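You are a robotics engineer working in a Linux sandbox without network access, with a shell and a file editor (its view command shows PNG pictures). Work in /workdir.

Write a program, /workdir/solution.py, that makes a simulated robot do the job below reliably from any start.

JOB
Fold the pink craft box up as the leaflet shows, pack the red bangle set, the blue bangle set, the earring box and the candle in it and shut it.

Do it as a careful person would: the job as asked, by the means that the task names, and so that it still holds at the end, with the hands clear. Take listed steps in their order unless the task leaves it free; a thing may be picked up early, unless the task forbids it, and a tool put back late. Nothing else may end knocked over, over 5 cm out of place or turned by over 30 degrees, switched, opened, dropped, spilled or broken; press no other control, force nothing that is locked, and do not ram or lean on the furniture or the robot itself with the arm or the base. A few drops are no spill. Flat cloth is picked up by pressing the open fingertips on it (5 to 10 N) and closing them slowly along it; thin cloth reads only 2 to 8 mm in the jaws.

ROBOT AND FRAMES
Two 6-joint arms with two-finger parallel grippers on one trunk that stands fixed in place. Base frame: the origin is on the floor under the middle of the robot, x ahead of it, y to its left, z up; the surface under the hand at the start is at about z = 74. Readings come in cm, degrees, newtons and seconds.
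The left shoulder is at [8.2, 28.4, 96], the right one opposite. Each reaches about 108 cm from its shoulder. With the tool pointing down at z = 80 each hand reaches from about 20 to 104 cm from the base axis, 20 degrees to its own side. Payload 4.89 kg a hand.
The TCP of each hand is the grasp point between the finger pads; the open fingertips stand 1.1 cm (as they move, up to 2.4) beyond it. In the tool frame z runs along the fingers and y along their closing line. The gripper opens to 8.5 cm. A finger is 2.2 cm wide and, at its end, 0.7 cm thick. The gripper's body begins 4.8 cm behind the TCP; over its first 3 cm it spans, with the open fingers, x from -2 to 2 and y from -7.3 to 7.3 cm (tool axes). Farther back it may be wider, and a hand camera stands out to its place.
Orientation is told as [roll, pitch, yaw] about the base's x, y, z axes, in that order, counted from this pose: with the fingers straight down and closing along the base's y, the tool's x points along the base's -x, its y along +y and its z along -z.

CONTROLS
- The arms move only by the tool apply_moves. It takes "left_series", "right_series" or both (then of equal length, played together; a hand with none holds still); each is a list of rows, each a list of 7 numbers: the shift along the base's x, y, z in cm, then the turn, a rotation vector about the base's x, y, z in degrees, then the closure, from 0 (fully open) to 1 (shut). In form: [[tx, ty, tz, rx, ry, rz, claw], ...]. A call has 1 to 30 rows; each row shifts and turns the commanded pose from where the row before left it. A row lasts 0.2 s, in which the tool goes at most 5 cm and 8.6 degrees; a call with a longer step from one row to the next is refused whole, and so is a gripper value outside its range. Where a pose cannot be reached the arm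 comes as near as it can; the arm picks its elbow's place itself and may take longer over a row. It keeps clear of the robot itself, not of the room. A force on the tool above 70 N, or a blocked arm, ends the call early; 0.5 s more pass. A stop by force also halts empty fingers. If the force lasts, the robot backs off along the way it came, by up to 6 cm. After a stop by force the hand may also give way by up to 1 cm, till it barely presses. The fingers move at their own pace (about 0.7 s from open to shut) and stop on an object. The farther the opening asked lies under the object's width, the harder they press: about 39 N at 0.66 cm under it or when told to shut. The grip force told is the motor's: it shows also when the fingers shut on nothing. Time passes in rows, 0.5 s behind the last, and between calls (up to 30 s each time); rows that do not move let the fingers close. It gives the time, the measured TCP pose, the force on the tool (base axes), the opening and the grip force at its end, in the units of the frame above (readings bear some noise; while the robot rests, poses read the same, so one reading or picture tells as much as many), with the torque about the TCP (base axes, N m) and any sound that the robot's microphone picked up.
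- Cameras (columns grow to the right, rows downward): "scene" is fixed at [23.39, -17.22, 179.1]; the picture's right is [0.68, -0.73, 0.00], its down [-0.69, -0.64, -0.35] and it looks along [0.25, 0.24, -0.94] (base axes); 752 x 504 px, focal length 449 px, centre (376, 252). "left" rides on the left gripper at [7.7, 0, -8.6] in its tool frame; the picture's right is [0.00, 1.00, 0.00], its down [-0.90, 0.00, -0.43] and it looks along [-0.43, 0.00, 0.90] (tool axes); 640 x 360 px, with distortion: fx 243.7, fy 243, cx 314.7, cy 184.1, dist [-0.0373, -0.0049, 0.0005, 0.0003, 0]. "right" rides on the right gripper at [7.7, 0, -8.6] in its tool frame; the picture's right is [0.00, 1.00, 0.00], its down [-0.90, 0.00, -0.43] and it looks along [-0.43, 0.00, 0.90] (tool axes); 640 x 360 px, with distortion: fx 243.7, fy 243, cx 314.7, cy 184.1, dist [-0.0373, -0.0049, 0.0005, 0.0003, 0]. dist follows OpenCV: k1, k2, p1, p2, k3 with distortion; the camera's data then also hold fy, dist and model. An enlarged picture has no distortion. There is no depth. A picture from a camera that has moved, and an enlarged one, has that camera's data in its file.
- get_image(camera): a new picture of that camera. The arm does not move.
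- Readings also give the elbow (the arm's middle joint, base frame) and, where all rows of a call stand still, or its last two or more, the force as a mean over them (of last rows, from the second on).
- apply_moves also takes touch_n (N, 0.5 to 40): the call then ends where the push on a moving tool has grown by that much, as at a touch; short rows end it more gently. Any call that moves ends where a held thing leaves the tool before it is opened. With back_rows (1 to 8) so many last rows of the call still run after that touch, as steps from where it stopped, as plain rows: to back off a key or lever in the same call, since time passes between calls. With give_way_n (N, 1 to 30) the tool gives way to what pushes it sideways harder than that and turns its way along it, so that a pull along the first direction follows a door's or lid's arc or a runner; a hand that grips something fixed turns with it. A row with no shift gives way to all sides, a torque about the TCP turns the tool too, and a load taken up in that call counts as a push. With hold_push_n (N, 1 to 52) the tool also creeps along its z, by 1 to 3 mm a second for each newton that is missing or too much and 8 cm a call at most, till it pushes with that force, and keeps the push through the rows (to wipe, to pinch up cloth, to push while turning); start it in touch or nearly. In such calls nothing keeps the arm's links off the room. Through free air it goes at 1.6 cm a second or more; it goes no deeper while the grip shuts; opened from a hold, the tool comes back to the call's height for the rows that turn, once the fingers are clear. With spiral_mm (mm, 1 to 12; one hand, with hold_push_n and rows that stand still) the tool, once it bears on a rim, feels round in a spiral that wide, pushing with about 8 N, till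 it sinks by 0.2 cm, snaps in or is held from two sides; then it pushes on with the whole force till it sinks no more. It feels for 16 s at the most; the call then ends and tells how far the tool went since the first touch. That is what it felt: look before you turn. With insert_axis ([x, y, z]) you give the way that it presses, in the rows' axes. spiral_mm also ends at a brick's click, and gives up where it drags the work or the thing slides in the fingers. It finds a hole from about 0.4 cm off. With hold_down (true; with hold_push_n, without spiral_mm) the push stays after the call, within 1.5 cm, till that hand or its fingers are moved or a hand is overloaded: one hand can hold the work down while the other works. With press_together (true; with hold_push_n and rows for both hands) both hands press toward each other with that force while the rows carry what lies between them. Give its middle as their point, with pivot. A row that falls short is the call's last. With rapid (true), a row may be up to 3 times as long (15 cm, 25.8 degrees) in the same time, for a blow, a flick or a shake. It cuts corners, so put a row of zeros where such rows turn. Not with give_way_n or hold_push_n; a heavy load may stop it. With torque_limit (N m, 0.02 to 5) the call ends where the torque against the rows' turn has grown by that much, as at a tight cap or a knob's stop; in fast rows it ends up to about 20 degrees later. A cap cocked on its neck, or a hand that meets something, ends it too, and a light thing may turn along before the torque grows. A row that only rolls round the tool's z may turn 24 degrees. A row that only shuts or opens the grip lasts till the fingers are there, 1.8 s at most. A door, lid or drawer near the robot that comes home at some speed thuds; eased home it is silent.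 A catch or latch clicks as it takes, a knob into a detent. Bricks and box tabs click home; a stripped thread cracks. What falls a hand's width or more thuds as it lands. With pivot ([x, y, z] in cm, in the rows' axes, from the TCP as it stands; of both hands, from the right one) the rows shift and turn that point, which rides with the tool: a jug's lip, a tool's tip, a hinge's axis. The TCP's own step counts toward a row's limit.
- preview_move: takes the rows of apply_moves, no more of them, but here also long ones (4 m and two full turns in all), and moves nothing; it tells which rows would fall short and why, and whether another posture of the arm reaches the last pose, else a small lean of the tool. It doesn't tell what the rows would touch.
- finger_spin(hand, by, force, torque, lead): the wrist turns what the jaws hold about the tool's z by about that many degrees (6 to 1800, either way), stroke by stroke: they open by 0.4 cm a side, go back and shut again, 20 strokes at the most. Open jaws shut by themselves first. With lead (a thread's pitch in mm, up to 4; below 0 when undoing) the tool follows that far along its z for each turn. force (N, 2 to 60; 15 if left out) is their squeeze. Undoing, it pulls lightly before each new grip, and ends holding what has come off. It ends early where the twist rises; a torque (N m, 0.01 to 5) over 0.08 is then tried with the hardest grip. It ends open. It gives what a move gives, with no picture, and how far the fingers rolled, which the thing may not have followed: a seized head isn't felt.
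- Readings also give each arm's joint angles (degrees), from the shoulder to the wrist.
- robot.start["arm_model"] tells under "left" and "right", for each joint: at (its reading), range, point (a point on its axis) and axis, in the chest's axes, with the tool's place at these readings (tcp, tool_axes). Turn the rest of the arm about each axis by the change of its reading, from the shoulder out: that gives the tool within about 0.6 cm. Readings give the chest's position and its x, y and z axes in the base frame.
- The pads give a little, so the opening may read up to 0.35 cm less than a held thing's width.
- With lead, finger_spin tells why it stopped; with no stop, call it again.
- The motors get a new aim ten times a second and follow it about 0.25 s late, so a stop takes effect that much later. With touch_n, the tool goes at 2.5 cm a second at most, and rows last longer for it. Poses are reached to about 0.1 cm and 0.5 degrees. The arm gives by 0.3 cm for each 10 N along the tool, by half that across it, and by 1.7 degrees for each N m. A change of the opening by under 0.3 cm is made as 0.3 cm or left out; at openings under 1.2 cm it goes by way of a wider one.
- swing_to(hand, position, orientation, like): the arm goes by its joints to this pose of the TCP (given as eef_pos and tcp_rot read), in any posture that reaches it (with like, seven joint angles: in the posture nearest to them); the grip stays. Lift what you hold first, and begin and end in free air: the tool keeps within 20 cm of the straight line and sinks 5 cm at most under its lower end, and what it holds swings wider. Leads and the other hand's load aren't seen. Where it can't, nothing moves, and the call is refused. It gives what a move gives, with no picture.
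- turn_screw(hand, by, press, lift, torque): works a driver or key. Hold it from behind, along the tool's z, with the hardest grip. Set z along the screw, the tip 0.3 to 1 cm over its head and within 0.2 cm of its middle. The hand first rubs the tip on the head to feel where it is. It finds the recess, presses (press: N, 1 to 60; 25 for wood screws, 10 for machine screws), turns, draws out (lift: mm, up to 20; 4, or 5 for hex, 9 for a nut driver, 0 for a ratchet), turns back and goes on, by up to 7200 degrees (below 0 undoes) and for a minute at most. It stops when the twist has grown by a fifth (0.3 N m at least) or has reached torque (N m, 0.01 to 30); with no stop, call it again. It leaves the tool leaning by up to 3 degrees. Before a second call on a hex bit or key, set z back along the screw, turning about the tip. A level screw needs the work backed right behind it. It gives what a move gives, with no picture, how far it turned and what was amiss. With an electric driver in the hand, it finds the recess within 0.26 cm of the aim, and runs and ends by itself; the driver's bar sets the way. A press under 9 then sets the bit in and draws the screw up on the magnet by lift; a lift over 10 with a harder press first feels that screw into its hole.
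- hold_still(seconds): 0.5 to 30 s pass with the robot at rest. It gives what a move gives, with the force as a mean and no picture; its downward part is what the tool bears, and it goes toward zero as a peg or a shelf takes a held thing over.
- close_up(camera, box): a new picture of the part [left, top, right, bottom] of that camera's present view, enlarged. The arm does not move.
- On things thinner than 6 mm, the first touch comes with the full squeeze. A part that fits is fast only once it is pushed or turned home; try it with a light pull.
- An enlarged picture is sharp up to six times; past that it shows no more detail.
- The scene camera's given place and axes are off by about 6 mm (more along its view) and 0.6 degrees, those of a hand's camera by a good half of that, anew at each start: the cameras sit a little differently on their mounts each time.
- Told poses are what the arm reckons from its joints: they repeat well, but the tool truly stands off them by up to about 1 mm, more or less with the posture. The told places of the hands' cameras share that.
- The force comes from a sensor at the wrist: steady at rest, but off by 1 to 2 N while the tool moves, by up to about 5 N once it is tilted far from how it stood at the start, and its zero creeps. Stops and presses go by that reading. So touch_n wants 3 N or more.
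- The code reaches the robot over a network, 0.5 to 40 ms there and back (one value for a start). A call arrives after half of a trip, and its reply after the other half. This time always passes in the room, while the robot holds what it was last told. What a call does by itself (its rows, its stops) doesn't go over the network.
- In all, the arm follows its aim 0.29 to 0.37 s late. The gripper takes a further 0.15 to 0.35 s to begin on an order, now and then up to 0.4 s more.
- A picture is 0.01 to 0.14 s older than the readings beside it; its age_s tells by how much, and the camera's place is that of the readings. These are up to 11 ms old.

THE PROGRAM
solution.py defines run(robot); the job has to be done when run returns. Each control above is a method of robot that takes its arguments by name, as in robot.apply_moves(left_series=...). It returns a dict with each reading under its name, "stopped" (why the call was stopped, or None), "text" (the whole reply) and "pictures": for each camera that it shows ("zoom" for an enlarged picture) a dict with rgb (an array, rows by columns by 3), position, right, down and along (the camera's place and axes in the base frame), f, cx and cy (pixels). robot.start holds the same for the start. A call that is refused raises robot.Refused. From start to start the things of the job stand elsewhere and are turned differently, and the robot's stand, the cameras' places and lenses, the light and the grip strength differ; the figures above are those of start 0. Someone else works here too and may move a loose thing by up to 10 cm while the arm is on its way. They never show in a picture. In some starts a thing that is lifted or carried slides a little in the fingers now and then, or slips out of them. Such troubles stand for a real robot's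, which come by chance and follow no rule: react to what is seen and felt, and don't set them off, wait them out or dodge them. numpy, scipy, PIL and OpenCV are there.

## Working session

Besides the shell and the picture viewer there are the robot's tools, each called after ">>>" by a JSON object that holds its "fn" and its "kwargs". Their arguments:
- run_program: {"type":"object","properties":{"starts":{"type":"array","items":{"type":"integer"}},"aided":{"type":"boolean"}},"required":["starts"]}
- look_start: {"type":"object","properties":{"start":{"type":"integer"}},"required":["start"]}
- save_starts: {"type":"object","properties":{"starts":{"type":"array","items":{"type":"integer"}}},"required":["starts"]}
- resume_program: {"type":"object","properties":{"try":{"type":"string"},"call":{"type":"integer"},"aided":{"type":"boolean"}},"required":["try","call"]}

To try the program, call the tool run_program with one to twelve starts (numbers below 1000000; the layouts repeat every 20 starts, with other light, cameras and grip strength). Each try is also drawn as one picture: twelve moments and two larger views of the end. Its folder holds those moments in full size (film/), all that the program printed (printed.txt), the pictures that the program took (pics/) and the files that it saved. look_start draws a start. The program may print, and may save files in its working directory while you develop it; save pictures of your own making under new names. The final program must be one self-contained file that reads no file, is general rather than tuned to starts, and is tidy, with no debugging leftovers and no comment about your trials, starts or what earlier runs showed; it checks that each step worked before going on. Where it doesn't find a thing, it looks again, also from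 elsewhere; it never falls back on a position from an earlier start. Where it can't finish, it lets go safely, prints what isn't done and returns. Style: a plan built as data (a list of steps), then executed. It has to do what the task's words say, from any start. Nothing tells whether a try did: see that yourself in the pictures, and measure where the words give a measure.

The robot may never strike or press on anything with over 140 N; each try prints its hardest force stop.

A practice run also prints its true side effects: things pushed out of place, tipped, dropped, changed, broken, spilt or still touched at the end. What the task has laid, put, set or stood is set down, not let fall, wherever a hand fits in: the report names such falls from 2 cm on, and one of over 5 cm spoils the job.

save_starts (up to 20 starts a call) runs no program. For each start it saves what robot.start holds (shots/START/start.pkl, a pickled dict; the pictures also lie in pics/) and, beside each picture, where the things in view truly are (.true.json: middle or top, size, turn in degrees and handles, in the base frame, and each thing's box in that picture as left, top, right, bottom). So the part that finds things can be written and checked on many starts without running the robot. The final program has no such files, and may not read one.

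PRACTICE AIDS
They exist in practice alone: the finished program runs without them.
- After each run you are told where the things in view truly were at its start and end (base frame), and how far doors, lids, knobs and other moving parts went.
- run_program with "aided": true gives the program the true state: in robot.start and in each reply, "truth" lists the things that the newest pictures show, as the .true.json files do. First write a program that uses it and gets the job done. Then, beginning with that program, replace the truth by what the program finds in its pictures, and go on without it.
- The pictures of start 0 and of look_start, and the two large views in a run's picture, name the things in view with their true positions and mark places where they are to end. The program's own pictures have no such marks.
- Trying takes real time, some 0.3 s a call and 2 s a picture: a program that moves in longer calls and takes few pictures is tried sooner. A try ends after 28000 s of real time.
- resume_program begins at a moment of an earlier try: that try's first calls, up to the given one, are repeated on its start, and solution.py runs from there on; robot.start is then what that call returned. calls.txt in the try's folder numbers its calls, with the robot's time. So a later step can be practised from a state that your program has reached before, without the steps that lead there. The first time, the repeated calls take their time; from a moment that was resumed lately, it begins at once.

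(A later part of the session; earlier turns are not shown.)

```bash
cd /workdir && cat src/h_fold.py
```

```text
# ----------------------------------------------------------------------------- folding
# One hand pins the card to the table. The other pries a panel up by its cut edge with the
# rubber of one finger, then folds it over with shut fingers. A crease springs back by about
# half, so each is folded far beyond the angle it is to keep.

ALONG_V, ALONG_U = (0, 180), (90, -90)
HOVER = 6.5
FRONT_CREASE, BACK_CREASE = vec(-7.17, 0, CARD / 2), vec(7.17, 0, CARD / 2)
ROLL_CREASE, INNER_LENGTH = vec(-12, 0, CARD / 2), 4.65
FRONT_WALL_AT, LID_LENGTH = -6.85, 13.29


def pin_options(spots, leans=(20, 30), bearings=steps(0, 315, 45)):
    """Shut fingers over any of the spots, leaning towards any of the bearings."""
    paths, costs = [], []
    for (rank, spot), lean, towards in product(enumerate(spots), leans, bearings):
        low = way((*spot, CARD + 0.35 + 1.2 * sin(lean)), lean * vec(cos(towards), sin(towards)))
        paths.append([raised(low, HOVER - 1), low])
        costs.append(0.4 * rank + lean / 30 + abs(sin(2 * towards)) / 3)
    return options(paths, ALONG_V + ALONG_U, costs)


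def pin(hand, push, give=1.5):
    """Hold the card down at the hand's chosen spot, where it may give by so much."""
    hand.go(hand.path[:2], 1.2)
    lowest = hand.tip()[2] - give
    for _ in range(3):
        hand.shift(0 * Z, still=5, hold_push_n=push, hold_down=True, insert_axis=[0, 0, -1])
        if hand.force()[2] > 0.75 * push or hand.tip()[2] < lowest:
            break
    if hand.force()[2] < 0.5 * push or hand.tip()[2] < lowest:
        raise Trouble("the card is not held down")


def pry_way(hinge, out, radius, angle):
    return way(arc(hinge, out, radius, angle), 4.5 * out, 6, 3 * out)


def pry_ways(hinge, out, length, top):
    low = pry_way(hinge * (1, 1, 0), out, length + 0.8, 0)
    return [raised(low, HOVER), low] + [pry_way(hinge, out, length, a) for a in steps(0, top, 30)]


def pry(hand, hinge, out, length, top):
    """Press the outer finger on the panel's edge and swing it up by `top`, unless it is up already."""
    hover, low = pry_ways(hinge, out, length, top)[:2]
    hand.go([hover, raised(low, 0.6)])
    free = hand.force()
    hand.go([raised(low, -0.5)], 0.15, touch_n=3)
    felt = hand.tip(3 * out)[2]
    if felt > CARD:
        raise Trouble("the finger does not get down beside the card")
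    hinge, radius = vec(*hinge[:2], felt - 0.03), length - 0.5
    if felt < -0.13:  # the table ends under the finger
        hinge[2] = -0.03
        hand.go([raised(low, 0.2), pry_way(hinge + 0.1 * Z, out, length + 0.2, 0)], 0.4)
    for _ in range(4):
        hand.go([pry_way(hinge, out, radius, 0)], 0.4, still=1)
        push = (hand.force() - free) @ out
        if push > 11:
            break
        radius -= (13 - push) / 20
    else:
        hand.go([low, hover], 1.0)
        return
    crept = (hand.tip(3 * out) - hinge) @ out - length
    hand.job.nudge_box(crept * out)
    hand.go([pry_way(hinge, out, radius - crept, a) for a in steps(5, top, 5)]
            + [pry_way(hinge, out, length + 1.2, top - 10)], 0.6)


def fold_ways(hinge, out, length, top, lean):
    """Shut fingers come under a pried panel and fold it to `top`. Returns the ways there and back."""
    there = [arc(hinge, out, length + 1.5, 0) + 3.5 * Z, arc(hinge, out, length + 0.6, 0) + 0.35 * Z]
    for angle in steps(15, top, 7.5):
        point = arc(hinge, out, length, angle, 0.15) - 1.1 * min(1, angle / 30) * Z
        there.append(point if angle < 90 else arc(hinge, out, length - 1.1, angle, 0.15))
    back = [arc(hinge, out, length - 1.1, angle, 0.15) for angle in steps(top, top / 2, 12)]
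    back += [arc(hinge, out, length - 1.1, top / 2, 1.5) + height * Z for height in (0, 5)]
    return [[way(np.maximum(point, (-99, -99, 0.4)), lean * out, 0, -0.7 * out) for point in points]
            for points in (there, back)]


def clear_spot(job, hinges, out, length):
    """Of these points on a crease, the first at whose edge the gifts leave room for a finger.

    Where they leave none, the box is slid away from them if it has a side to be taken by.
    """
    def rooms():
        poses = job.box.poses([pry_ways(hinge, out, length, 0)[1] for hinge in hinges])
        poses[:, 5] += 90 * abs(out[0])
        return np.minimum(room(hand_balls(poses), job.gift_balls()), 1.0)

    if rooms().max() < 0.2 and job.box.angles["right side"] > 60:
        move_box(job, (rooms().max() - 1.5) * out, job.box.angles["floor"])
    return hinges[rooms().argmax()]


def crease(job, name, top, rests, shifts, pins, push):
    """Fold a flat panel so that it rests within the angles `rests`."""
    panel = PANELS[name]
    out, across = panel.out, abs(np.cross(panel.out, Z))
    hinge = clear_spot(job, [panel.hinge + shift * across for shift in shifts], out, panel.length)
    spots = [(hinge - depth * out)[:2] for depth in pins]
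    folds = [fold_ways(hinge, out, panel.length, top, lean) for lean in (15, 8)]
    paths = [pry_ways(hinge, out, panel.length, 60) + there[::2] + back[-2:] for there, back in folds]
    worker, holder = job.take_places(options(paths, ALONG_U if out[0] else ALONG_V, (0, 0.5)), pin_options(spots),
                                     states=[{name: 90}, {name: 135}, {name: top}])
    there, back = folds[worker.choice % len(folds)]
    pin(holder, push)
    if job.box.angles[name] < 40:
        pry(worker, hinge, out, panel.length, 60)
        job.box.angles[name] = 28.0
    worker.go(there[:1], still=2)
    worker.go(there[1:], 0.8, still=3)
    worker.go(back, 1.5)
    job.box.angles[name] = top * 0.54
    holder.rise(HOVER + 2)
    angle = job.look(name)[0]
    if not rests[0] <= angle <= rests[1]:
        raise Trouble(f"the {name} rests at {angle:.0f} degrees")


def fold_side(job, side):
    crease(job, side + " side", 145, (62, 100), (0, 2, -2, 3.5, -3.5), (11, 9.5, 12.5), 32)


def fold_wing(job, side):
    lay_lid_down(job)
    crease(job, side + " wing", 175, (86, 110), (1.2, 0, 2.4, 3.4, -0.6), (10.7, 9.2, 12), 38)


def fold_flap(job):
    lay_lid_down(job)
    crease(job, "flap", 112, (42, 75), (0, 2, -2), (11.4, 9.5, 15), 34)


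def ear_ways(end, side, wall, top, lean):
    """Shut fingers swing an ear in; `end` is -1 at the front and 1 at the back."""
    up, inward = vec(0, side * cos(wall), sin(wall)), vec(0, -side * sin(wall), cos(wall))
    hinge = vec(end * 6.85, side * 8.15, CARD / 2) + 1.3 * up

    def at(angle, away=0.0):
        along, behind = cos(angle) * end * U + sin(angle) * inward, sin(angle) * end * U - cos(angle) * inward
        thickness = 1.1 * abs(sin(angle)) + 0.75 * abs(cos(angle))
        return way(hinge + 4.3 * along + (0.15 + thickness + away) * behind, lean * side * V)

    beside = at(-8, 1 + 3 * sin(90 - wall - lean))
    back = [at(angle) for angle in steps(top, 70, 15)]
    return ([raised(beside, 6), beside] + [at(angle) for angle in steps(0, top, 10)] + 4 * [at(top)]
            + back + [raised(back[-1], 5.5)])


def fold_ears(job, side):
    """Fold a side's ears in; that drags the side outwards, so it is pushed upright again."""
    s, wall = SIDE[side], side + " side"
    ears = {f"{side} front ear": (-1, 160), f"{side} back ear": (1, 168)}
    upright = [way((0, s * v, z), 15 * s * V) for v, z in ((12, 8), (12, 3.2), (8.85, 3.2), (11.5, 3.2), (11.5, 8))]
    leans = (90 - job.box.angles[wall]) * vec(1, 0.5, 0)
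    paths = [[w for end, top in ears.values() for w in ear_ways(end, s, job.box.angles[wall], top, lean)[::4]]
             + upright[:3] for lean in leans]
    worker, holder = job.take_places(options(paths, ALONG_V, (0, 0.7, 1.4)), pin_options([(0, -s * 3), (0, -s * 4.5)]),
                                     states=[dict.fromkeys(ears, angle) for angle in (90, 130)])
    pin(holder, 34)
    for name, (end, top) in ears.items():
        if job.box.angles[name] < 76:
            ways = ear_ways(end, s, job.box.angles[wall], top, leans[worker.choice % len(leans)])
            worker.go(ways[:1], 3)
            worker.go(ways[1:], 1.5)
            job.box.angles[name] = top * 0.51
    worker.go(upright[:2], 3)
    worker.go(upright[2:], 1.0)
    holder.rise(HOVER + 2)
    if min(job.look(*ears)) < 72 or job.box.angles[wall] < 60:
        raise Trouble(f"the {side} ears do not stand square")


def move_box(job, by=0 * U, tip=0.0):
    """Take the box by a side wall, slide it and rock it till its floor stands at `tip`."""
    first = job.box.angles["floor"]

    def on_wall(side, share):
        out, wall, floor = SIDE[side] * V, job.box.angles[side + " side"], first + (tip - first) * share
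        point = arc(PANELS[side + " side"].hinge - BACK_CREASE, out, 2.5, wall) @ turn(floor * V).T
        return way(point + BACK_CREASE + share * by, (90 - wall) * out + (floor - (first + tip) / 2) * U, 2.6)

    paths = [[drawn_back(on_wall(side, 0), 5.5), on_wall(side, 0), raised(on_wall(side, 1), abs(tip - first) / 7)]
             for side in HANDS]
    hand, = job.take_places(options(paths, ALONG_V))
    side = HANDS[hand.choice % len(HANDS)]
    hand.go(hand.path[:2])
    if hand.grip(0) < 0.12:
        raise Trouble("the side is not between the fingers")
    hand.go([np.r_[on_wall(side, share)[:6], 0] for share in steps(0, 1, 0.125)], 0.8, still=1)
    hand.grip(2.6)
    hand.go([drawn_back(on_wall(side, 1), 5.5)])
    job.nudge_box(by)
    job.box.angles["floor"] = tip
    job.look(*(["floor"] if job.box.angles["back wall"] > 20 else []))
    if abs(job.box.angles["floor"] - tip) > 10:
        raise Trouble("the box does not rest as it should")


def free_front(job, ways):
    """Slide the box back where the robot's beam or shoulders leave no room for these ways of a hand."""
    def free(distance):
        poses = job.box.poses(vec(*ways) + distance * np.eye(7)[0])
        return min(job.clearances("left", poses, NOTHING)[:, 1].min(),
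                   *(posture(hand, poses)["from_base"].min() - 1 for hand in HANDS))

    if free(0) < 0.3:
        move_box(job, next((distance for distance in steps(0.5, 12, 0.5) if free(distance) > 1), 12) * U)


def free_front_edge(job):
    free_front(job, [pry_way(ROLL_CREASE + v * V, -U, INNER_LENGTH + 1.2, 0) + 90 * np.eye(7)[5] for v in (2, -2)])


def free_back(job):
    """Draw the box forward, so that the hands have room between its flap and the leaflet."""
    def missing():
        flat = job.box.but({"floor": job.box.angles["back wall"]})
        reach = (flat.place(EDGE_POINTS)[:, :2] @ job.fence[:, :2].T).max(0)
        return 4 - ((job.fence[:, 2] - reach) / (job.fence[:, :2] @ job.box.axes[:2, 0])).min()

    if missing() > 1.2:
        move_box(job, -min(missing(), 12) * U, job.box.angles["floor"])
    if missing() > 1.2:
        raise Trouble("the box did not slide forward")


def front_pins():
    return pin_options([(3, 0), (4.5, 0), (3, 2), (3, -2), (6, 0)], (22, 30, 38), steps(-90, 90, 30))


def raise_front(job):
    """Pry the inner wall up, take it and raise the front wall with it."""
    free_front_edge(job)
    hinge = clear_spot(job, [ROLL_CREASE + shift * V for shift in (0, 1.4, -1.4)], -U, INNER_LENGTH)
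    aside = hinge[1] * V
    taking = [way(vec(-17.6, hinge[1], z), -4.5 * U, 6, -3 * U) for z in (3.5, 0.45)]
    for angle in steps(15, 87, 6):
        gap = np.interp(angle, (40, 87), (6, 1.6))
        point = arc(hinge, -U, INNER_LENGTH, angle, 0.15) - np.interp(angle, (55, 87), (1.6, 2.1)) * Z
        lean = np.interp(angle, (60, 87), (-4.5, 0))
        taking.append(way(np.maximum(point, (-99, -99, 0.45)), lean * U, gap, -gap / 2 * U))
    taking.append(np.r_[way(vec(-12.1, 0, 2.7) + aside)[:6], 1.6])
    carrying = []
    for angle in steps(0, 90, 6):
        inner, link = np.interp(angle, (60, 90), (90, 110)), np.interp(angle, (0, 60, 90), (65, 92, 115))
        crest = arc(arc(FRONT_CREASE + aside, -U, 4.55, angle), -U, 0.63, link)
        carrying.append(way(arc(crest, -U, 2.1, inner), (inner - 90) * U))
    works = options([pry_ways(hinge, -U, INNER_LENGTH, 60) + taking[::4] + carrying[::3]
                     + [raised(carrying[9], 5)]], ALONG_U)
    worker, holder = job.take_places(works, front_pins())
    pin(holder, 34)
    pry(worker, hinge, -U, INNER_LENGTH, 78)
    worker.go(taking, 1.5)
    if worker.grip(0) < 0.12:
        raise Trouble("the inner wall is not between the fingers")
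    worker.go(carrying + carrying[:7:-2])
    worker.grip(3.8)
    worker.rise(5)
    job.box.angles.update({"front wall": 42.0, "wall top": 8.0, "inner wall": 26.0})
    holder.rise(HOVER + 2)
    if job.look("front wall")[0] < 28:
        raise Trouble("the front wall does not stand up")


def rolling_ways(v, slant, rim):
    """The far finger pushes the inner wall over and down while the near one backs the front wall.

    Returns the ways for rolling, closing in, squeezing and rocking, at `v` and leaning that way by
    `slant`; `rim` is where the inner wall's edge stands. Rocking eases tabs that bind on the floor.
    """
    before = min(rim[0] - 1.2, -12)
    keys = vec((before, 11, -15, 5.2), (before, np.clip(rim[2] - 1.2, 4.5, 6.7), -20, 5.2),
               (-11, 6.7, -24, 5.2), (-8, 6.8, -32, 5.2), (-4.2, 6.7, -32, 5.2),
               (-3.7, 6, -28, 4), (-3.6, 5.2, -22, 3.9), (-3.7, 4, -12, 3.8))
    rolling = [way((u, v, z), (lean, slant), gap, (gap + PAD) / 2 * U) for u, z, lean, gap in keys]
    closing = [way((-7.32 - 2.6 * max(sin(lean), 0), v, z), (lean, slant), gap, -gap / 2 * U)
               for z, lean, gap in ((2.6, -8, 3.2), (2, -4, 2.4), (2.1, 3, 2.3), (2.1, 8, 2.2))]
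    keys = vec((-7.03, 2.1, 8), (FRONT_WALL_AT, 2, 0), (-6.7, 2.8, -16), (-6.9, 2.5, 10), (FRONT_WALL_AT, 2.3, 0))
    pinching = [np.r_[way((u, v, z), (lean, slant))[:6], 0.3] for u, z, lean in keys]
    return rolling, closing, pinching[:2], pinching[2:]


def squeeze_wall(worker, squeezing, rocking):
    worker.go(squeezing[:1], 0.3, still=5)
    worker.go(np.linspace(*squeezing, 5), still=2)
    for _ in range(6):
        if 1.2 < worker.gap() < 2.6:
            worker.go(rocking, 0.2, still=2)
    if worker.gap() > 1.5:
        raise Trouble("the inner wall does not come down")
    worker.job.nudge_box((worker.tip()[0] - FRONT_WALL_AT) * U)


def press_tabs(job, worker, presser, squeezing):
    """The pinch keeps the tabs over their slots and drags them down while the presser bears on the wall."""
    for _ in range(4):
        with suppress(Trouble):
            pin(presser, 46)
            for _ in range(4):
                if not job.rig.clicked():
                    worker.shift(-0.4 * Z, 0.2, still=2)
        presser.rise(3)
        if job.rig.clicked():
            return
        worker.grip(1.5)
        worker.go([np.r_[squeezing[:6], 1.5], squeezing], still=5)
    raise Trouble("the tabs do not click home")


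def inner_rim(job):
    """Where the inner wall's cut edge stands."""
    axes, shift = job.box.frames()["inner wall"]
    return job.box.from_base(axes @ vec(-16.7, 0, 0) + shift)


def roll_inner_wall(job):
    """Roll the inner wall down over the front ears and press till its tabs click into their slots.

    The second hand first holds the sides upright by the back ears, then presses on the wall.
    """
    places = vec((3, 10), (-3, -10), (4, 0), (-4, 0))
    works = options([np.vstack(rolling_ways(*place, inner_rim(job))[:3]) for place in places], ALONG_U, (0, 0, 1, 1))
    leans = vec(8, 13, 18)
    holds = options([[way((6.9, 0, z), lean * U, OPEN) for z in (9.5, 4.7)] for lean in leans], ALONG_V, leans / 12)
    slants = [(s * v, lean * vec(cos(towards), s * sin(towards)), lean / 25 + cos(towards))
              for s, v, lean, towards in product((1, -1), (4.5, 6), (18, 25, 32), (90, 60, 30))]
    presses = options([[way((-6.75, v, z), lean) for z in (8, 5.8)] for v, lean, _ in slants],
                      ALONG_U + ALONG_V, [cost for _, _, cost in slants])
    try:
        worker, helper = job.take_places(works, holds, later=presses, both_touch=True)
    except NoRoom:
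        move_box(job, 2.5 * U)
        worker, helper = job.take_places(works, holds, later=presses, both_touch=True)
    rolling, closing, squeezing, rocking = rolling_ways(*places[worker.choice % len(places)], inner_rim(job))
    pin(helper, 18, give=3)
    if inner_rim(job)[2] > 2:
        worker.go(rolling[:2])
        worker.go(rolling[2:5], 1.0, still=1)
        worker.go(rolling[5:], 0.35)
    else:
        worker.go([raised(closing[0], 8), raised(closing[0], 3)])
    job.box.angles.update({"front wall": 90.0, "wall top": 70.0, "inner wall": 110.0})
    worker.go(closing, 0.3, still=2)
    try:
        squeeze_wall(worker, squeezing, rocking)
        helper.rise(HOVER + 1)
        helper = job.join(helper.name, presses)
        press_tabs(job, worker, helper, squeezing[1])
    except Trouble:
        worker.go((rolling + closing)[::-1], 0.8)
        job.box.angles.update({"front wall": 42.0, "wall top": 50.0, "inner wall": 45.0})
        raise
    helper.rise(4)
    worker.grip(2.5)
    worker.rise(8)


def lock_front(job):
    if not job.rig.clicked():
        roll_inner_wall(job)
    square = dict.fromkeys(["front wall", "wall top", "inner wall", *carried_by("left side")[:2],
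                            *carried_by("right side")[:2]], 90.0)
    job.box.angles.update(square)
    if job.look("front wall")[0] < 80:
        job.rig.heard = ""
        raise Trouble("the front wall does not stay locked")
    job.locked = square


def lid_frame(back, lid):
    """The lid's crease, the way the lid points and its outer normal."""
    along, normal = arc(0, U, 1, back + lid), arc(0, U, 0, back + lid, 1)
    return arc(BACK_CREASE, U, 4.49, back), along, normal


def fold_back(job):
    """With the lid held down, roll the box onto its back wall. It springs half back and stays tipped."""
    def at(floor, away=0.0):
        lean = np.interp(floor, (0, 90), (-5, -15))
        return way(arc(BACK_CREASE, -U, 14.49 + away, floor, -2.15), lean * U, 6, -3 * U)

    free_back(job)
    first = job.box.angles["floor"]
    rolling = [at(floor, -0.55) for floor in steps(first, 92, 4)]
    returning = [at(floor, np.interp(floor, (40, 55, 90), (2, -0.2, -0.4))) for floor in steps(88, 40, 4)]
    returning.append(raised(returning[-1], 3))
    works = options([[raised(at(first, 1), 5), at(first, 1)] + rolling[::3] + returning[::4] + returning[-1:]], ALONG_U)
    worker, holder = job.take_places(works, pin_options([(19, 0), (21, 0), (17, 0)], (20, 30, 38)),
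                                     states=[{"floor": a, "back wall": a} for a in (45, 90)])
    pin(holder, 36)
    worker.go([raised(at(first, 1), 5), at(first, 1)])
    worker.go(rolling[:1], 0.3, still=1)
    worker.go(rolling[1:], 1.0, still=3)
    worker.go(returning, 1.5)
    job.box.angles.update({"floor": 42.0, "back wall": 42.0})
    holder.rise(HOVER + 2)
    job.look("floor")
    if job.box.angles["back wall"] < 32:
        raise Trouble("the back wall does not stay up")


def lay_lid_down(job):
    free_back(job)
    if job.box.angles["back wall"] - job.box.angles["floor"] > 12:
        move_box(job, tip=job.box.angles["back wall"])


def set_upright(job):
    if job.box.angles["floor"] > 10:
        move_box(job)
    job.locked["floor"] = 0.0


def pushing_way(back, lid, reach, lean, away=0.0):
    """The back of the shut fingers on the lid, `reach` from its crease; on its far edge while it slopes."""
    crease_at, along, normal = lid_frame(back, lid)
    point = crease_at + reach * along + (0.15 + away) * normal
    if back + lid < 85:
        point = crease_at + LID_LENGTH * along + (0.55 + away) * U - 2.3 * vec(sin(lean), 0, cos(lean))
    return way(point, lean * U, 0, -0.7 * U)


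def pushing_ways(*keys):
    return [pushing_way(*key) for a, b in zip(keys, keys[1:]) for key in np.linspace(a, b, 7)[1:]]


def stopping_way(u, z):
    return way((u, 0, z), -20 * U, OPEN, 1.1 * U)


def tucking_way(lid, flap):
    crease_at, along, _ = lid_frame(90, lid)
    return stopping_way(*arc(crease_at + LID_LENGTH * along, U, 2, 90 + lid + flap, 0.15)[::2])


def shut_lid(job):
    """One hand swings the lid over, pushing low down so that the back wall stands before the wings go in.

    The other hand stops the box and tucks the flap in.
    """
    first, upright = (min(job.box.angles["back wall"], 36), 0, 11, 15), (72, 22, 10.5, 30)
    behind = pushing_way(*first, 1.5)
    raising = [raised(behind, 7), behind] + pushing_ways(first, upright)
    swinging = pushing_ways(upright, (78, 18, 2.2, 32), (88, 40, 2.2, 28), (88, 55, 3.5, 28), (88, 70, 5.5, 28))
    closing = pushing_ways((88, 82.5, 5.5, 19.5), (88, 88, 5.5, 15), (88, 94, 5.5, 12))
    stopping = [stopping_way(-8.5, 9), stopping_way(-8.3, 3.6), stopping_way(-7.45, 3.6)]
    free_front(job, stopping + [stopping_way(-9.6, 4.6)])
    pusher, stopper = job.take_places(options([raising + swinging[::3] + closing[5::6]], ALONG_U),
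                                      options([stopping + [tucking_way(70, 102)]], [0]), both_touch=True, card=NOTHING)
    stopper.go(stopping, 1.5)
    job.box.angles["lid"] = 35.0
    try:
        pusher.go(raising, 1.5)
        if pusher.go(swinging, 0.5, touch_n=32):
            raise Trouble("the wings catch on the box")
        stopper.go([stopping_way(-9.6, 4.6), stopping_way(-9.4, 8.4)]
                   + [tucking_way(67, flap) for flap in (65, 80, 90, 102)], 0.6)
        lids = (70, 73, 76, 78.5)
        job.rig.play({stopper.name: stopper.poses([tucking_way(lid, 102) for lid in lids]),
                      pusher.name: pusher.poses([pushing_way(88, lid + 4, 5.5, 98 - lid) for lid in lids])}, 0.4)
        stopper.go([stopping_way(-9, 5.6)] + stopping[1:], 0.6)
        pusher.go(closing, 0.3, still=2)
        job.box.angles.update({"back wall": 88.0, "lid": 93.0, "flap": 87.0})
    finally:
        pusher.go([pushing_way(88, 70, 5.5, 20), pushing_way(80, 35, 9, 25)] + raising[:0:-2] + raising[:1], 2.5)
    stopper.shift(-1.2 * U)
    stopper.rise(10)
    job.look("lid")
    if job.box.angles["back wall"] + job.box.angles["lid"] < 176:
        raise Trouble("the lid does not stay shut")
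```

```bash
cd /workdir && cat src/i_pack.py src/j_plan.py; cat dev/mk.py dev/hook.py
```

```text
# ----------------------------------------------------------------------------- finding and packing

GRIP_HEIGHT, CARRY_HEIGHT = 0.25, 6.0
HELD = 3.0


def find_box(job):
    """Find the flat blank, and set the hand cameras right by looking at it from several sides."""
    rig = job.rig
    views = [rig.view(camera, picture) for camera, picture in rig.robot.start["pictures"].items()]
    if len(job.fence):
        views = job.views((*HANDS, "scene"))
    rough = fit_box(search(Box(48, 0, 0, TABLE_GUESS), views, 24, 60), views, mounts=dict(rig.mounts))[0]
    job.box = Box(rough.x, rough.y, rough.heading, TABLE_GUESS)
    job.set_fence()
    wide, close = [], []
    for hand in HANDS:
        job.fly(hand, PARK[hand], make_way=False)
        wide += job.views([hand])
    wide += job.views(["scene"])
    for hand, s in SIDE.items():
        for at, lean, yaw in (((5, 8 * s, 20), 25 * s, 90 * s), ((-1, 0, 10), 0, 0), ((5, -2 * s, 12), 0, -90 * s)):
            choices = options([[way(at, lean * V, OPEN)]], [yaw, 0.7 * yaw])
            (_, pose, k), = job.choose(choices, hands=[hand])
            job.fly(hand, pose)
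            close += job.views([hand])
            if yaw == 0 and hand == "left":
                feel_table(job, Hand(job, hand, choices.paths[k], k))
        if hand == "left":
            job.park(hand)
    job.box, shares, _ = fit_box(job.box, close, mounts=rig.mounts)
    if shares.min() < 0.6:
        raise Trouble("the views of the blank do not agree")
    for view in wide:
        view.set_mount(rig.mounts[view.camera])
        view.balance_on_table(job.box)
    for name, kind in KINDS.items():
        gift, agreement = find_gift(kind, wide[:2] + close, job.box, job.box.to_base(5 * U)[:2], 45)
        if agreement > 0.45:
            job.gifts[name] = gift
    job.set_fence()


def feel_table(job, hand):
    hand.go([way((-1, 0, 1.5), gap=OPEN)], 3)
    if not hand.go([way((-1, 0, -1), gap=OPEN)], 0.2, touch_n=3):
        raise Trouble("the table is not felt")
    job.box.table += hand.tip()[2] - CARD
    hand.rise(8)


def is_inside(job, gift):
    return (abs(job.box.from_base(vec(*gift.at, 0))[:2]) < (6, 7.5)).all()


def off_its_spot(job, gift):
    return norm(job.box.from_base(vec(*gift.at, 0))[:2] - gift.kind.spot)


def sight(job, name, views, near, reach):
    """The gift as these views show it, on the table or in the box, or None."""
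    for height, needed in ((0, 0.45), (CARD, 0.35)):
        gift, agreement = find_gift(KINDS[name], views, job.box, near, reach, height)
        if agreement > needed and is_inside(job, gift) == (height > 0):
            return gift
    return None


def hunt(job, name):
    """Look for a gift from one place after another."""
    places = [(0, 0)] + [(u, s * v) for u, v in ((2, 20), (18, 22), (-14, 16), (4, 34)) for s in (1, -1)]
    if name in job.gifts:
        was = job.box.from_base(vec(*job.gifts[name].at, 0))[:2]
        places.sort(key=lambda place: norm(was - place))
    for u, v in places:
        try:
            plan = job.choose(options([[way((u, v, 19), gap=OPEN)]], steps(-90, 90, 45)))
        except Trouble:
            continue
        job.arrive(plan)
        gift = sight(job, name, job.views([plan[0][0]]), job.box.to_base(5 * U)[:2], 48)
        if gift:
            return gift
    raise Trouble(f"the {name} is nowhere to be seen")


def grip_way(foot, width, yaw, pitch, gap=0.0):
    """The fingers on both sides of a gift that stands at `foot`; they lean away from the camera by `pitch`."""
    tips = np.asarray(foot) + (GRIP_HEIGHT + PAD_WIDTH / 2 * sin(pitch)) * Z
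    return np.r_[way(tips, pitch * vec(cos(yaw), sin(yaw)), width, yaw=yaw)[:6], gap]


def grip_options(job, gift):
    """Down over the gift, the fingers across its length."""
    foot, width = job.box.from_base(vec(*gift.at, gift.foot)), gift.kind.length
    gap = width + (0.9 if is_inside(job, gift) else 2.2)
    yaws = steps(-165, 180, 15) if gift.round else wrap(gift.yaw - job.box.heading + vec(90, -90))
    grips = list(product(yaws, (0, 12, 20)))
    paths = [[raised(grip_way(foot, width, *grip, gap), height) for height in (HOVER, 0)] for grip in grips]
    return options(paths, [0], [abs(yaw) / 200 + pitch / 8 for yaw, pitch in grips])


def pick(job, name):
    """Take a gift; looks again from right above it, in case it has been moved."""
    job.gifts[name] = gift = job.gifts.get(name) or hunt(job, name)
    for _ in range(5):
        job.set_fence()
        del job.gifts[name]
        choices = grip_options(job, gift)
        plan = job.choose(choices, gripping=True)
        job.gifts[name] = gift
        job.arrive(plan)
        (hand, _, k), = plan
        seen = sight(job, name, job.views([hand]), gift.at, 14)
        settled = seen and norm(seen.at - gift.at) < 1 and (gift.round or abs(sin(seen.yaw - gift.yaw)) < 0.2)
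        job.gifts[name] = gift = seen or hunt(job, name)
        if settled:
            break
    else:
        raise Trouble(f"the {name} does not stay in one place")
    paths = grip_options(job, gift).paths
    hand = Hand(job, hand, paths[norm(wrap(paths[:, 0, 3:6] - choices.paths[k, 0, 3:6])).argmin()], k)
    hand.go([hand.path[0], raised(hand.path[1], 1.8)])
    if hand.go(hand.path[1:], 0.5, touch_n=4):
        raise Trouble(f"something is in the way of the fingers at the {name}")
    if abs(hand.grip(0) - gift.kind.length) > 0.6:
        raise Trouble(f"the fingers missed the {name}")
    job.rig.carrier, job.taken_from = hand.name, job.rig.pose[hand.name]
    del job.gifts[name]
    hand.rise(CARRY_HEIGHT + job.box.table - gift.foot)


def foot_height(job, hand):
    """How far above the table the foot of the gift in the fingers is."""
    return hand.tip()[2] - GRIP_HEIGHT - PAD_WIDTH / 2 * sin(norm(job.taken_from[3:5]))


def slippage(job, hand, kind):
    """How far the gift has slid in the fingers, in the box's axes."""
    if hand.gap() < HELD:
        raise Trouble("it slipped out of the fingers")
    near = job.box.to_base(hand.tip())[:2]
    gift, agreement = find_gift(kind, job.views([hand.name]), job.box, near, 6, foot_height(job, hand))
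    slid = (job.box.from_base(vec(*gift.at, 0)) - hand.tip())[0] if agreement > 0.35 else 0
    return slid * U * (0.4 < abs(slid) < 2.5)


def pack(job, name):
    """Set a gift down on its spot in the box; it comes down wide of the gifts that are there."""
    kind = KINDS[name]
    if not job.rig.carrier:
        pick(job, name)
    (u, v), pitch = kind.spot, norm(job.taken_from[3:5])
    feet = (1.15 * u, v, CARRY_HEIGHT), (1.15 * u, v, CARD + 0.8), (u, v, CARD + 0.6), (u, v, -0.4)
    paths = vec(*[[grip_way(foot, kind.length, yaw, pitch) for foot in feet] for yaw in ALONG_V])
    hand, = job.take_places(options(paths[:, :1], [0]), hands=[job.rig.carrier])
    path = paths[hand.choice] - np.r_[slippage(job, hand, kind), 0, 0, hand.yaw, 0]
    hand.go(path[:1])
    touched = hand.go(path[1:], 0.4, touch_n=3.5)
    if not touched or foot_height(job, hand) > CARD + 1.5:
        raise Trouble("it does not come down on the floor of the box")
    job.rig.carrier = None
    hand.grip(kind.length + 0.6)
    hand.rise(HOVER)
    job.gifts[name] = (sight(job, name, job.views([hand.name]), job.box.to_base((*kind.spot, 0))[:2], 12)
                       or hunt(job, name))
    if off_its_spot(job, job.gifts[name]) > 0.8:
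        raise Trouble("it does not lie in its place")


def confirm(job, name):
    """Pack a gift anew unless it still lies in its place."""
    if not job.rig.carrier:
        job.gifts[name] = hunt(job, name)
    if job.rig.carrier or off_its_spot(job, job.gifts[name]) > 1.3:
        pack(job, name)


# ----------------------------------------------------------------------------- the plan

# A step's `creases` are those that may stand anyhow after it has gone wrong.
Step = namedtuple("Step", "text action arguments creases", defaults=((), ()))
TRIES = 5


def make_plan():
    sides = ("right", "left")
    return [Step("find the blank and the gifts", find_box),
            *[Step(f"fold the {side} side up", fold_side, (side,), [side + " side"]) for side in sides],
            Step("make room at the front", free_front_edge),
            *[Step(f"fold the {side} ears in", fold_ears, (side,), carried_by(side + " side")) for side in HANDS],
            Step("raise the front wall", raise_front, (), ["front wall"]),
            Step("roll the inner wall over and lock it", lock_front, (), ["front wall", "left side", "right side"]),
            Step("make room at the back", free_back),
            Step("fold the back wall", fold_back, (), ["floor"]),
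            *[Step(f"fold the {side} wing", fold_wing, (side,), ["floor", side + " wing"]) for side in sides],
            Step("fold the flap", fold_flap, (), ["floor", "flap"]),
            Step("set the box on its floor", set_upright, (), ["floor"]),
            *[Step(f"pack the {name}", pack, (name,)) for name in KINDS],
            *[Step(f"see that the {name} is still in", confirm, (name,)) for name in KINDS],
            Step("shut the lid", shut_lid, (), ["lid", "flap"]),
            Step("take the hands away", clear_hands)]


def clear_hands(job):
    for hand in HANDS:
        job.park(hand)


def let_go(job, name):
    """Free a hand of the card that it holds or presses on, and raise it. A gift stays in it."""
    rig, hand = job.rig, Hand(job, name, np.zeros((1, 7)), 0)
    if rig.carrier == name:
        rig.reading.update(rig.robot.hold_still(seconds=1))
    if rig.carrier == name and hand.gap() < HELD:
        rig.carrier = None
    for _ in range(4):
        if rig.carrier != name and rig.reading[name + "_finger_force"] > 1.5 and 0.1 < hand.gap() < OPEN - 0.3:
            hand.grip(min(hand.gap() + 1.0, OPEN))
    if hand.tip()[2] < 25:
        hand.rise(max(9 - hand.tip()[2], 3))


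def look_again(job, creases):
    """See how the box stands and where the gifts near the hands lie."""
    if len(job.fence):
        job.look(*creases)
        views = job.views()
        for name, gift in job.gifts.items():
            job.gifts[name] = sight(job, name, views, gift.at, 14) or gift


def put_back(job):
    """Set a gift that is still held down where it was taken from."""
    name = job.rig.carrier
    if name:
        hand = Hand(job, name, np.zeros((1, 7)), 0)
        job.fly(name, raised(job.taken_from, CARRY_HEIGHT))
        hand.shift(-(CARRY_HEIGHT + 1) * Z, 0.4, touch_n=3.5)
        job.rig.carrier = None
        let_go(job, name)


def attempt(job, text, action, *arguments):
    """Returns whether the action worked."""
    try:
        action(job, *arguments)
        return True
    except (Trouble, ValueError, job.rig.robot.Refused) as trouble:
        print(f"{text}: {trouble}")
        return False


def carry_out(job, step):
    job.shunned = []
    for _ in range(TRIES):
        job.chosen = []
        if attempt(job, step.text, step.action, *step.arguments):
            return True
        job.shunned += job.chosen
        for hand in HANDS:
            attempt(job, "let go", let_go, hand)
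        attempt(job, "look again", look_again, step.creases)
    return False


def run(robot):
    job, plan = Job(robot), make_plan()
    for number, step in enumerate(plan):
        if not carry_out(job, step):
            attempt(job, "put the gift back", put_back)
            print("Not done: " + "; ".join(left.text for left in plan[number:]))
            return
    print("The box is folded, packed and shut.")
"""usage: mk.py [last=N] [state=path] [aided=0] [verbose=0] [tries=N] | mk.py final"""
import sys,glob,pickle,base64
a=dict(x.split('=') for x in sys.argv[1:] if '=' in x)
s=''.join(open(f).read() for f in sorted(glob.glob('/workdir/src/*.py')))
if 'final' not in sys.argv:
    st='None'
    if 'state' in a:
        f=sorted(glob.glob(a['state']))[0]; d=open(f,'rb').read(); st=f"pickle.loads(base64.b64decode({base64.b64encode(d)!r}))"; print(f,'call',pickle.loads(d)['n'])
    s+=open('/workdir/dev/hook.py').read()+f"LAST={a.get('last',99)}; AIDED={a.get('aided',1)}; VERBOSE={a.get('verbose',1)}; STATE={st}\n"
    if 'tries' in a: s+=f"TRIES={a['tries']}\n"
    if 'extra' in a: s+=open(a['extra']).read()
open('/workdir/solution.py','w').write(s); compile(s,'s','exec')


# ---- development hook
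import pickle,time,base64,traceback,zlib
np.set_printoptions(precision=2,suppress=True,linewidth=200)
PIV={'right side':(0,-8.15),'left side':(0,8.15),'front wall':(-7.17,0),'back wall':(7.17,0),'lid':(11.66,0),'lid flap':(24.95,0),'left lid wing':(18.3,7.7),'right lid wing':(18.3,-7.7)}
LOG=[]; LOOKS=[]; T0=time.time()
def short(n): return ''.join(w[0] for w in n.split()) if ' ' in n else n
def log(*a):
    LOG.append(f"[{CNT.n} {CNT.clock:.0f}s] "+' '.join(str(x) for x in a)); open('log.txt','w').write('\n'.join(LOG)+'\n')
class Counter:
    def __init__(s,r,n): s.r=r; s.n=n; s.start=r.start; s.Refused=r.Refused; s.clock=r.start.get('clock',0); s.truth=None
    def __getattr__(s,k):
        f=getattr(s.r,k)
        def g(**kw):
            s.n+=1; r=f(**kw); s.clock=r.get('clock',s.clock); s.truth=r.get('truth')
            if r.get('stopped') and 'as was asked' not in r['stopped']: log('STOP',r['stopped'][:110])
            for l in r['text'].splitlines():
                if 'heard' in l or 'short' in l: log('TEXT',l[:200])
            if k=='apply_moves' and VERBOSE:
                for h in HANDS:
                    if h+'_series' in kw: log('   mv',h[0],len(kw[h+'_series']),JOB.box.from_base(vec(*r[h+'_eef_pos'])),'F',vec(*r[h+'_force'])@JOB.box.axes,'w',r[h+'_gripper_width'],r[h+'_finger_force'])
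            return r
        return g
def truth(job,at=(4,0,2),rad=20):
    if not AIDED: return None,{}
    v=SCENE; uv=v.project(job.box.to_base(at)); r=rad*v.focal[0]/norm(job.box.to_base(at)-v.eye); W,H=v.size
    CNT.close_up(camera='scene',box=[int(x) for x in(max(0,uv[0]-r*W/H),max(0,uv[1]-r),min(W,uv[0]+r*W/H),min(H,uv[1]+r))])
    T=SEEN+(CNT.truth or []); A=[];P=[];ang={}
    for t in T:
        n=t['name'][15:]
        if t['name'].startswith('pink craft') and 'now' in t: ang[n.replace('lid flap','flap').replace('lid wing','wing')]=t['now']
        if n in PIV and t['pivot'][2]<74.35: A.append(PIV[n]);P.append(t['pivot'][:2])
        if t['name']=='pink craft box': A.append((0,0));P.append(t['centre'][:2])
    if len(set(A))<2: return None,ang
    A=np.array(A);P=np.array(P);_,k=np.unique(A,axis=0,return_index=True);A=A[k];P=P[k];a=A-A.mean(0);p=P-P.mean(0)
    y=np.degrees(np.arctan2((a[:,0]*p[:,1]-a[:,1]*p[:,0]).sum(),(a*p).sum()));R=turn(y*Z)[:2,:2]
    return vec(*(P.mean(0)-R@A.mean(0)),y),ang
SEEN=[]; VIEWS=[]
_view=Rig.view
def view(self,camera,picture=None):
    v=_view(self,camera,picture); v.call=CNT.n
    if picture is None: SEEN.extend(CNT.truth or []); VIEWS.append((camera,CNT.n,v.balls))
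    return v
Rig.view=view
_look=Job.look
def look(self,*creases):
    SEEN.clear(); VIEWS.clear(); before=dict(vars(self.box)); before['angles']=dict(before['angles']); t=time.time()
    try: return _look(self,*creases)
    finally:
        tp,ang=truth(self); b=self.box
        LOOKS.append(dict(views=list(VIEWS),before=before,creases=creases,pose=tp,angles=ang,mounts=dict(self.rig.mounts))); pickle.dump(LOOKS,open('looks.pkl','wb'))
        e='' if tp is None else np.r_[b.from_base(vec(*tp[:2],0))[:2],tp[2]-b.heading]
        log(' look',[short(c) for c in creases],vec(b.x,b.y,b.heading),'err',e,' '.join(f"{short(n)}={a:.0f}"+(f"/{ang[n]:.0f}" if n in ang else '') for n,a in b.angles.items() if abs(a)>.5 or abs(ang.get(n,0))>3))
Job.look=look
_choose=Job.choose
def choose(self,works,helps=None,**kw):
    t=time.process_time(); plan=_choose(self,works,helps,**kw)
    log(' plan',*[f"{h[0]} {c.paths[k,0]}" for (h,_,k),c in zip(plan,(works,helps))],f'{time.process_time()-t:.1f}s'); return plan
Job.choose=choose
_find=find_gift
def find_gift(kind,views,box,near,reach,in_box=0.):
    g,a=_find(kind,views,box,near,reach,in_box); name=[n for n,k in KINDS.items() if k==kind][0]
    c=[t for t in SEEN[::-1] if t['name'] in name and 'centre' in t]; e=''
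    if g and c: t=min(c,key=lambda t:round(norm(g.at-t['centre'][:2])/3)); e=f"err {g.at-t['centre'][:2]} z {t['centre'][2]} tilt {t['tilt']} {'' if g.round else round((g.yaw-t['yaw']+90)%180-90,1)}"
    log(' gift',name,round(in_box,1),None if g is None else box.from_base(vec(*g.at,0))[:2],round(a,2),e,[v.call for v in views]); return g,a
def snapshot(job):
    return dict(box=vars(job.box),fence=job.fence,gifts={n:(*g.at,g.yaw,g.foot) for n,g in job.gifts.items()},mounts=job.rig.mounts,pose=job.rig.pose,n=CNT.n,locked=job.locked,heard=job.rig.heard,carrier=job.rig.carrier,taken=job.taken_from)
_plan=make_plan
def make_plan():
    def wrapped(k,step):
        def action(job,*a):
            log('STEP',k,step.text,f'real {time.time()-T0:.0f}'); pickle.dump(dict(snapshot(job),step=k),open(f'state{k}_{CNT.n}.pkl','wb'))
            try: step.action(job,*a)
            except Trouble as e: log('TROUBLE',e); raise
            except Exception: log('TROUBLE',traceback.format_exc()); raise
            if k==0: log(' table',round(job.box.table,2),job.rig.mounts)
        return step._replace(action=action)
    return [wrapped(k,s) for k,s in enumerate(_plan())][(STATE or {}).get('step',0):LAST+1]
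_Job=Job
def Job(robot):
    global JOB,SCENE
    JOB=job=_Job(robot)
    if STATE:
        job.box=Box(**STATE['box']); job.fence=STATE['fence']; job.rig.mounts=STATE['mounts']; job.rig.pose=STATE['pose']
        job.locked=STATE.get('locked',{}); job.rig.heard=STATE.get('heard',''); job.rig.carrier=STATE.get('carrier'); job.taken_from=STATE.get('taken')
        job.gifts={n:Gift(KINDS[n],*g) for n,g in STATE['gifts'].items()}
    if AIDED: SCENE=_view(job.rig,'scene',robot.start.get('pictures',{}).get('scene'))
    return job
_run=run
def run(robot):
    global CNT,AIDED
    CNT=Counter(robot,STATE['n'] if STATE else 0)
    try: _run(CNT)
    except Exception: log(traceback.format_exc()); print(traceback.format_exc()[-600:])
    log('END',f'real {time.time()-T0:.0f}')
```

```bash
cd /workdir && cat dev/fk2.sh && nproc && python dev/mk.py verbose=0 && (nohup bash dev/fk2.sh 20 99 > /tmp/fk2.out 2>&1 &) ; sleep 1; echo ok
```

```text
cd /workdir
export OMP_NUM_THREADS=1 OPENBLAS_NUM_THREADS=1 MALLOC_MMAP_THRESHOLD_=1000000000 MALLOC_TRIM_THRESHOLD_=1000000000
(python dev/fake.py q $(seq $1 2 $2) > /tmp/f1.txt 2>&1 &) ; python dev/fake.py q $(seq $(($1+1)) 2 $2) > /tmp/f2.txt 2>&1
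while pgrep -f fake.py >/dev/null; do sleep 2; done
cat /tmp/f1.txt /tmp/f2.txt | grep -E 'FAIL|Error|PARK[12]0' | cut -c1-260; cat /tmp/f1.txt /tmp/f2.txt | grep -c total
2
ok
```

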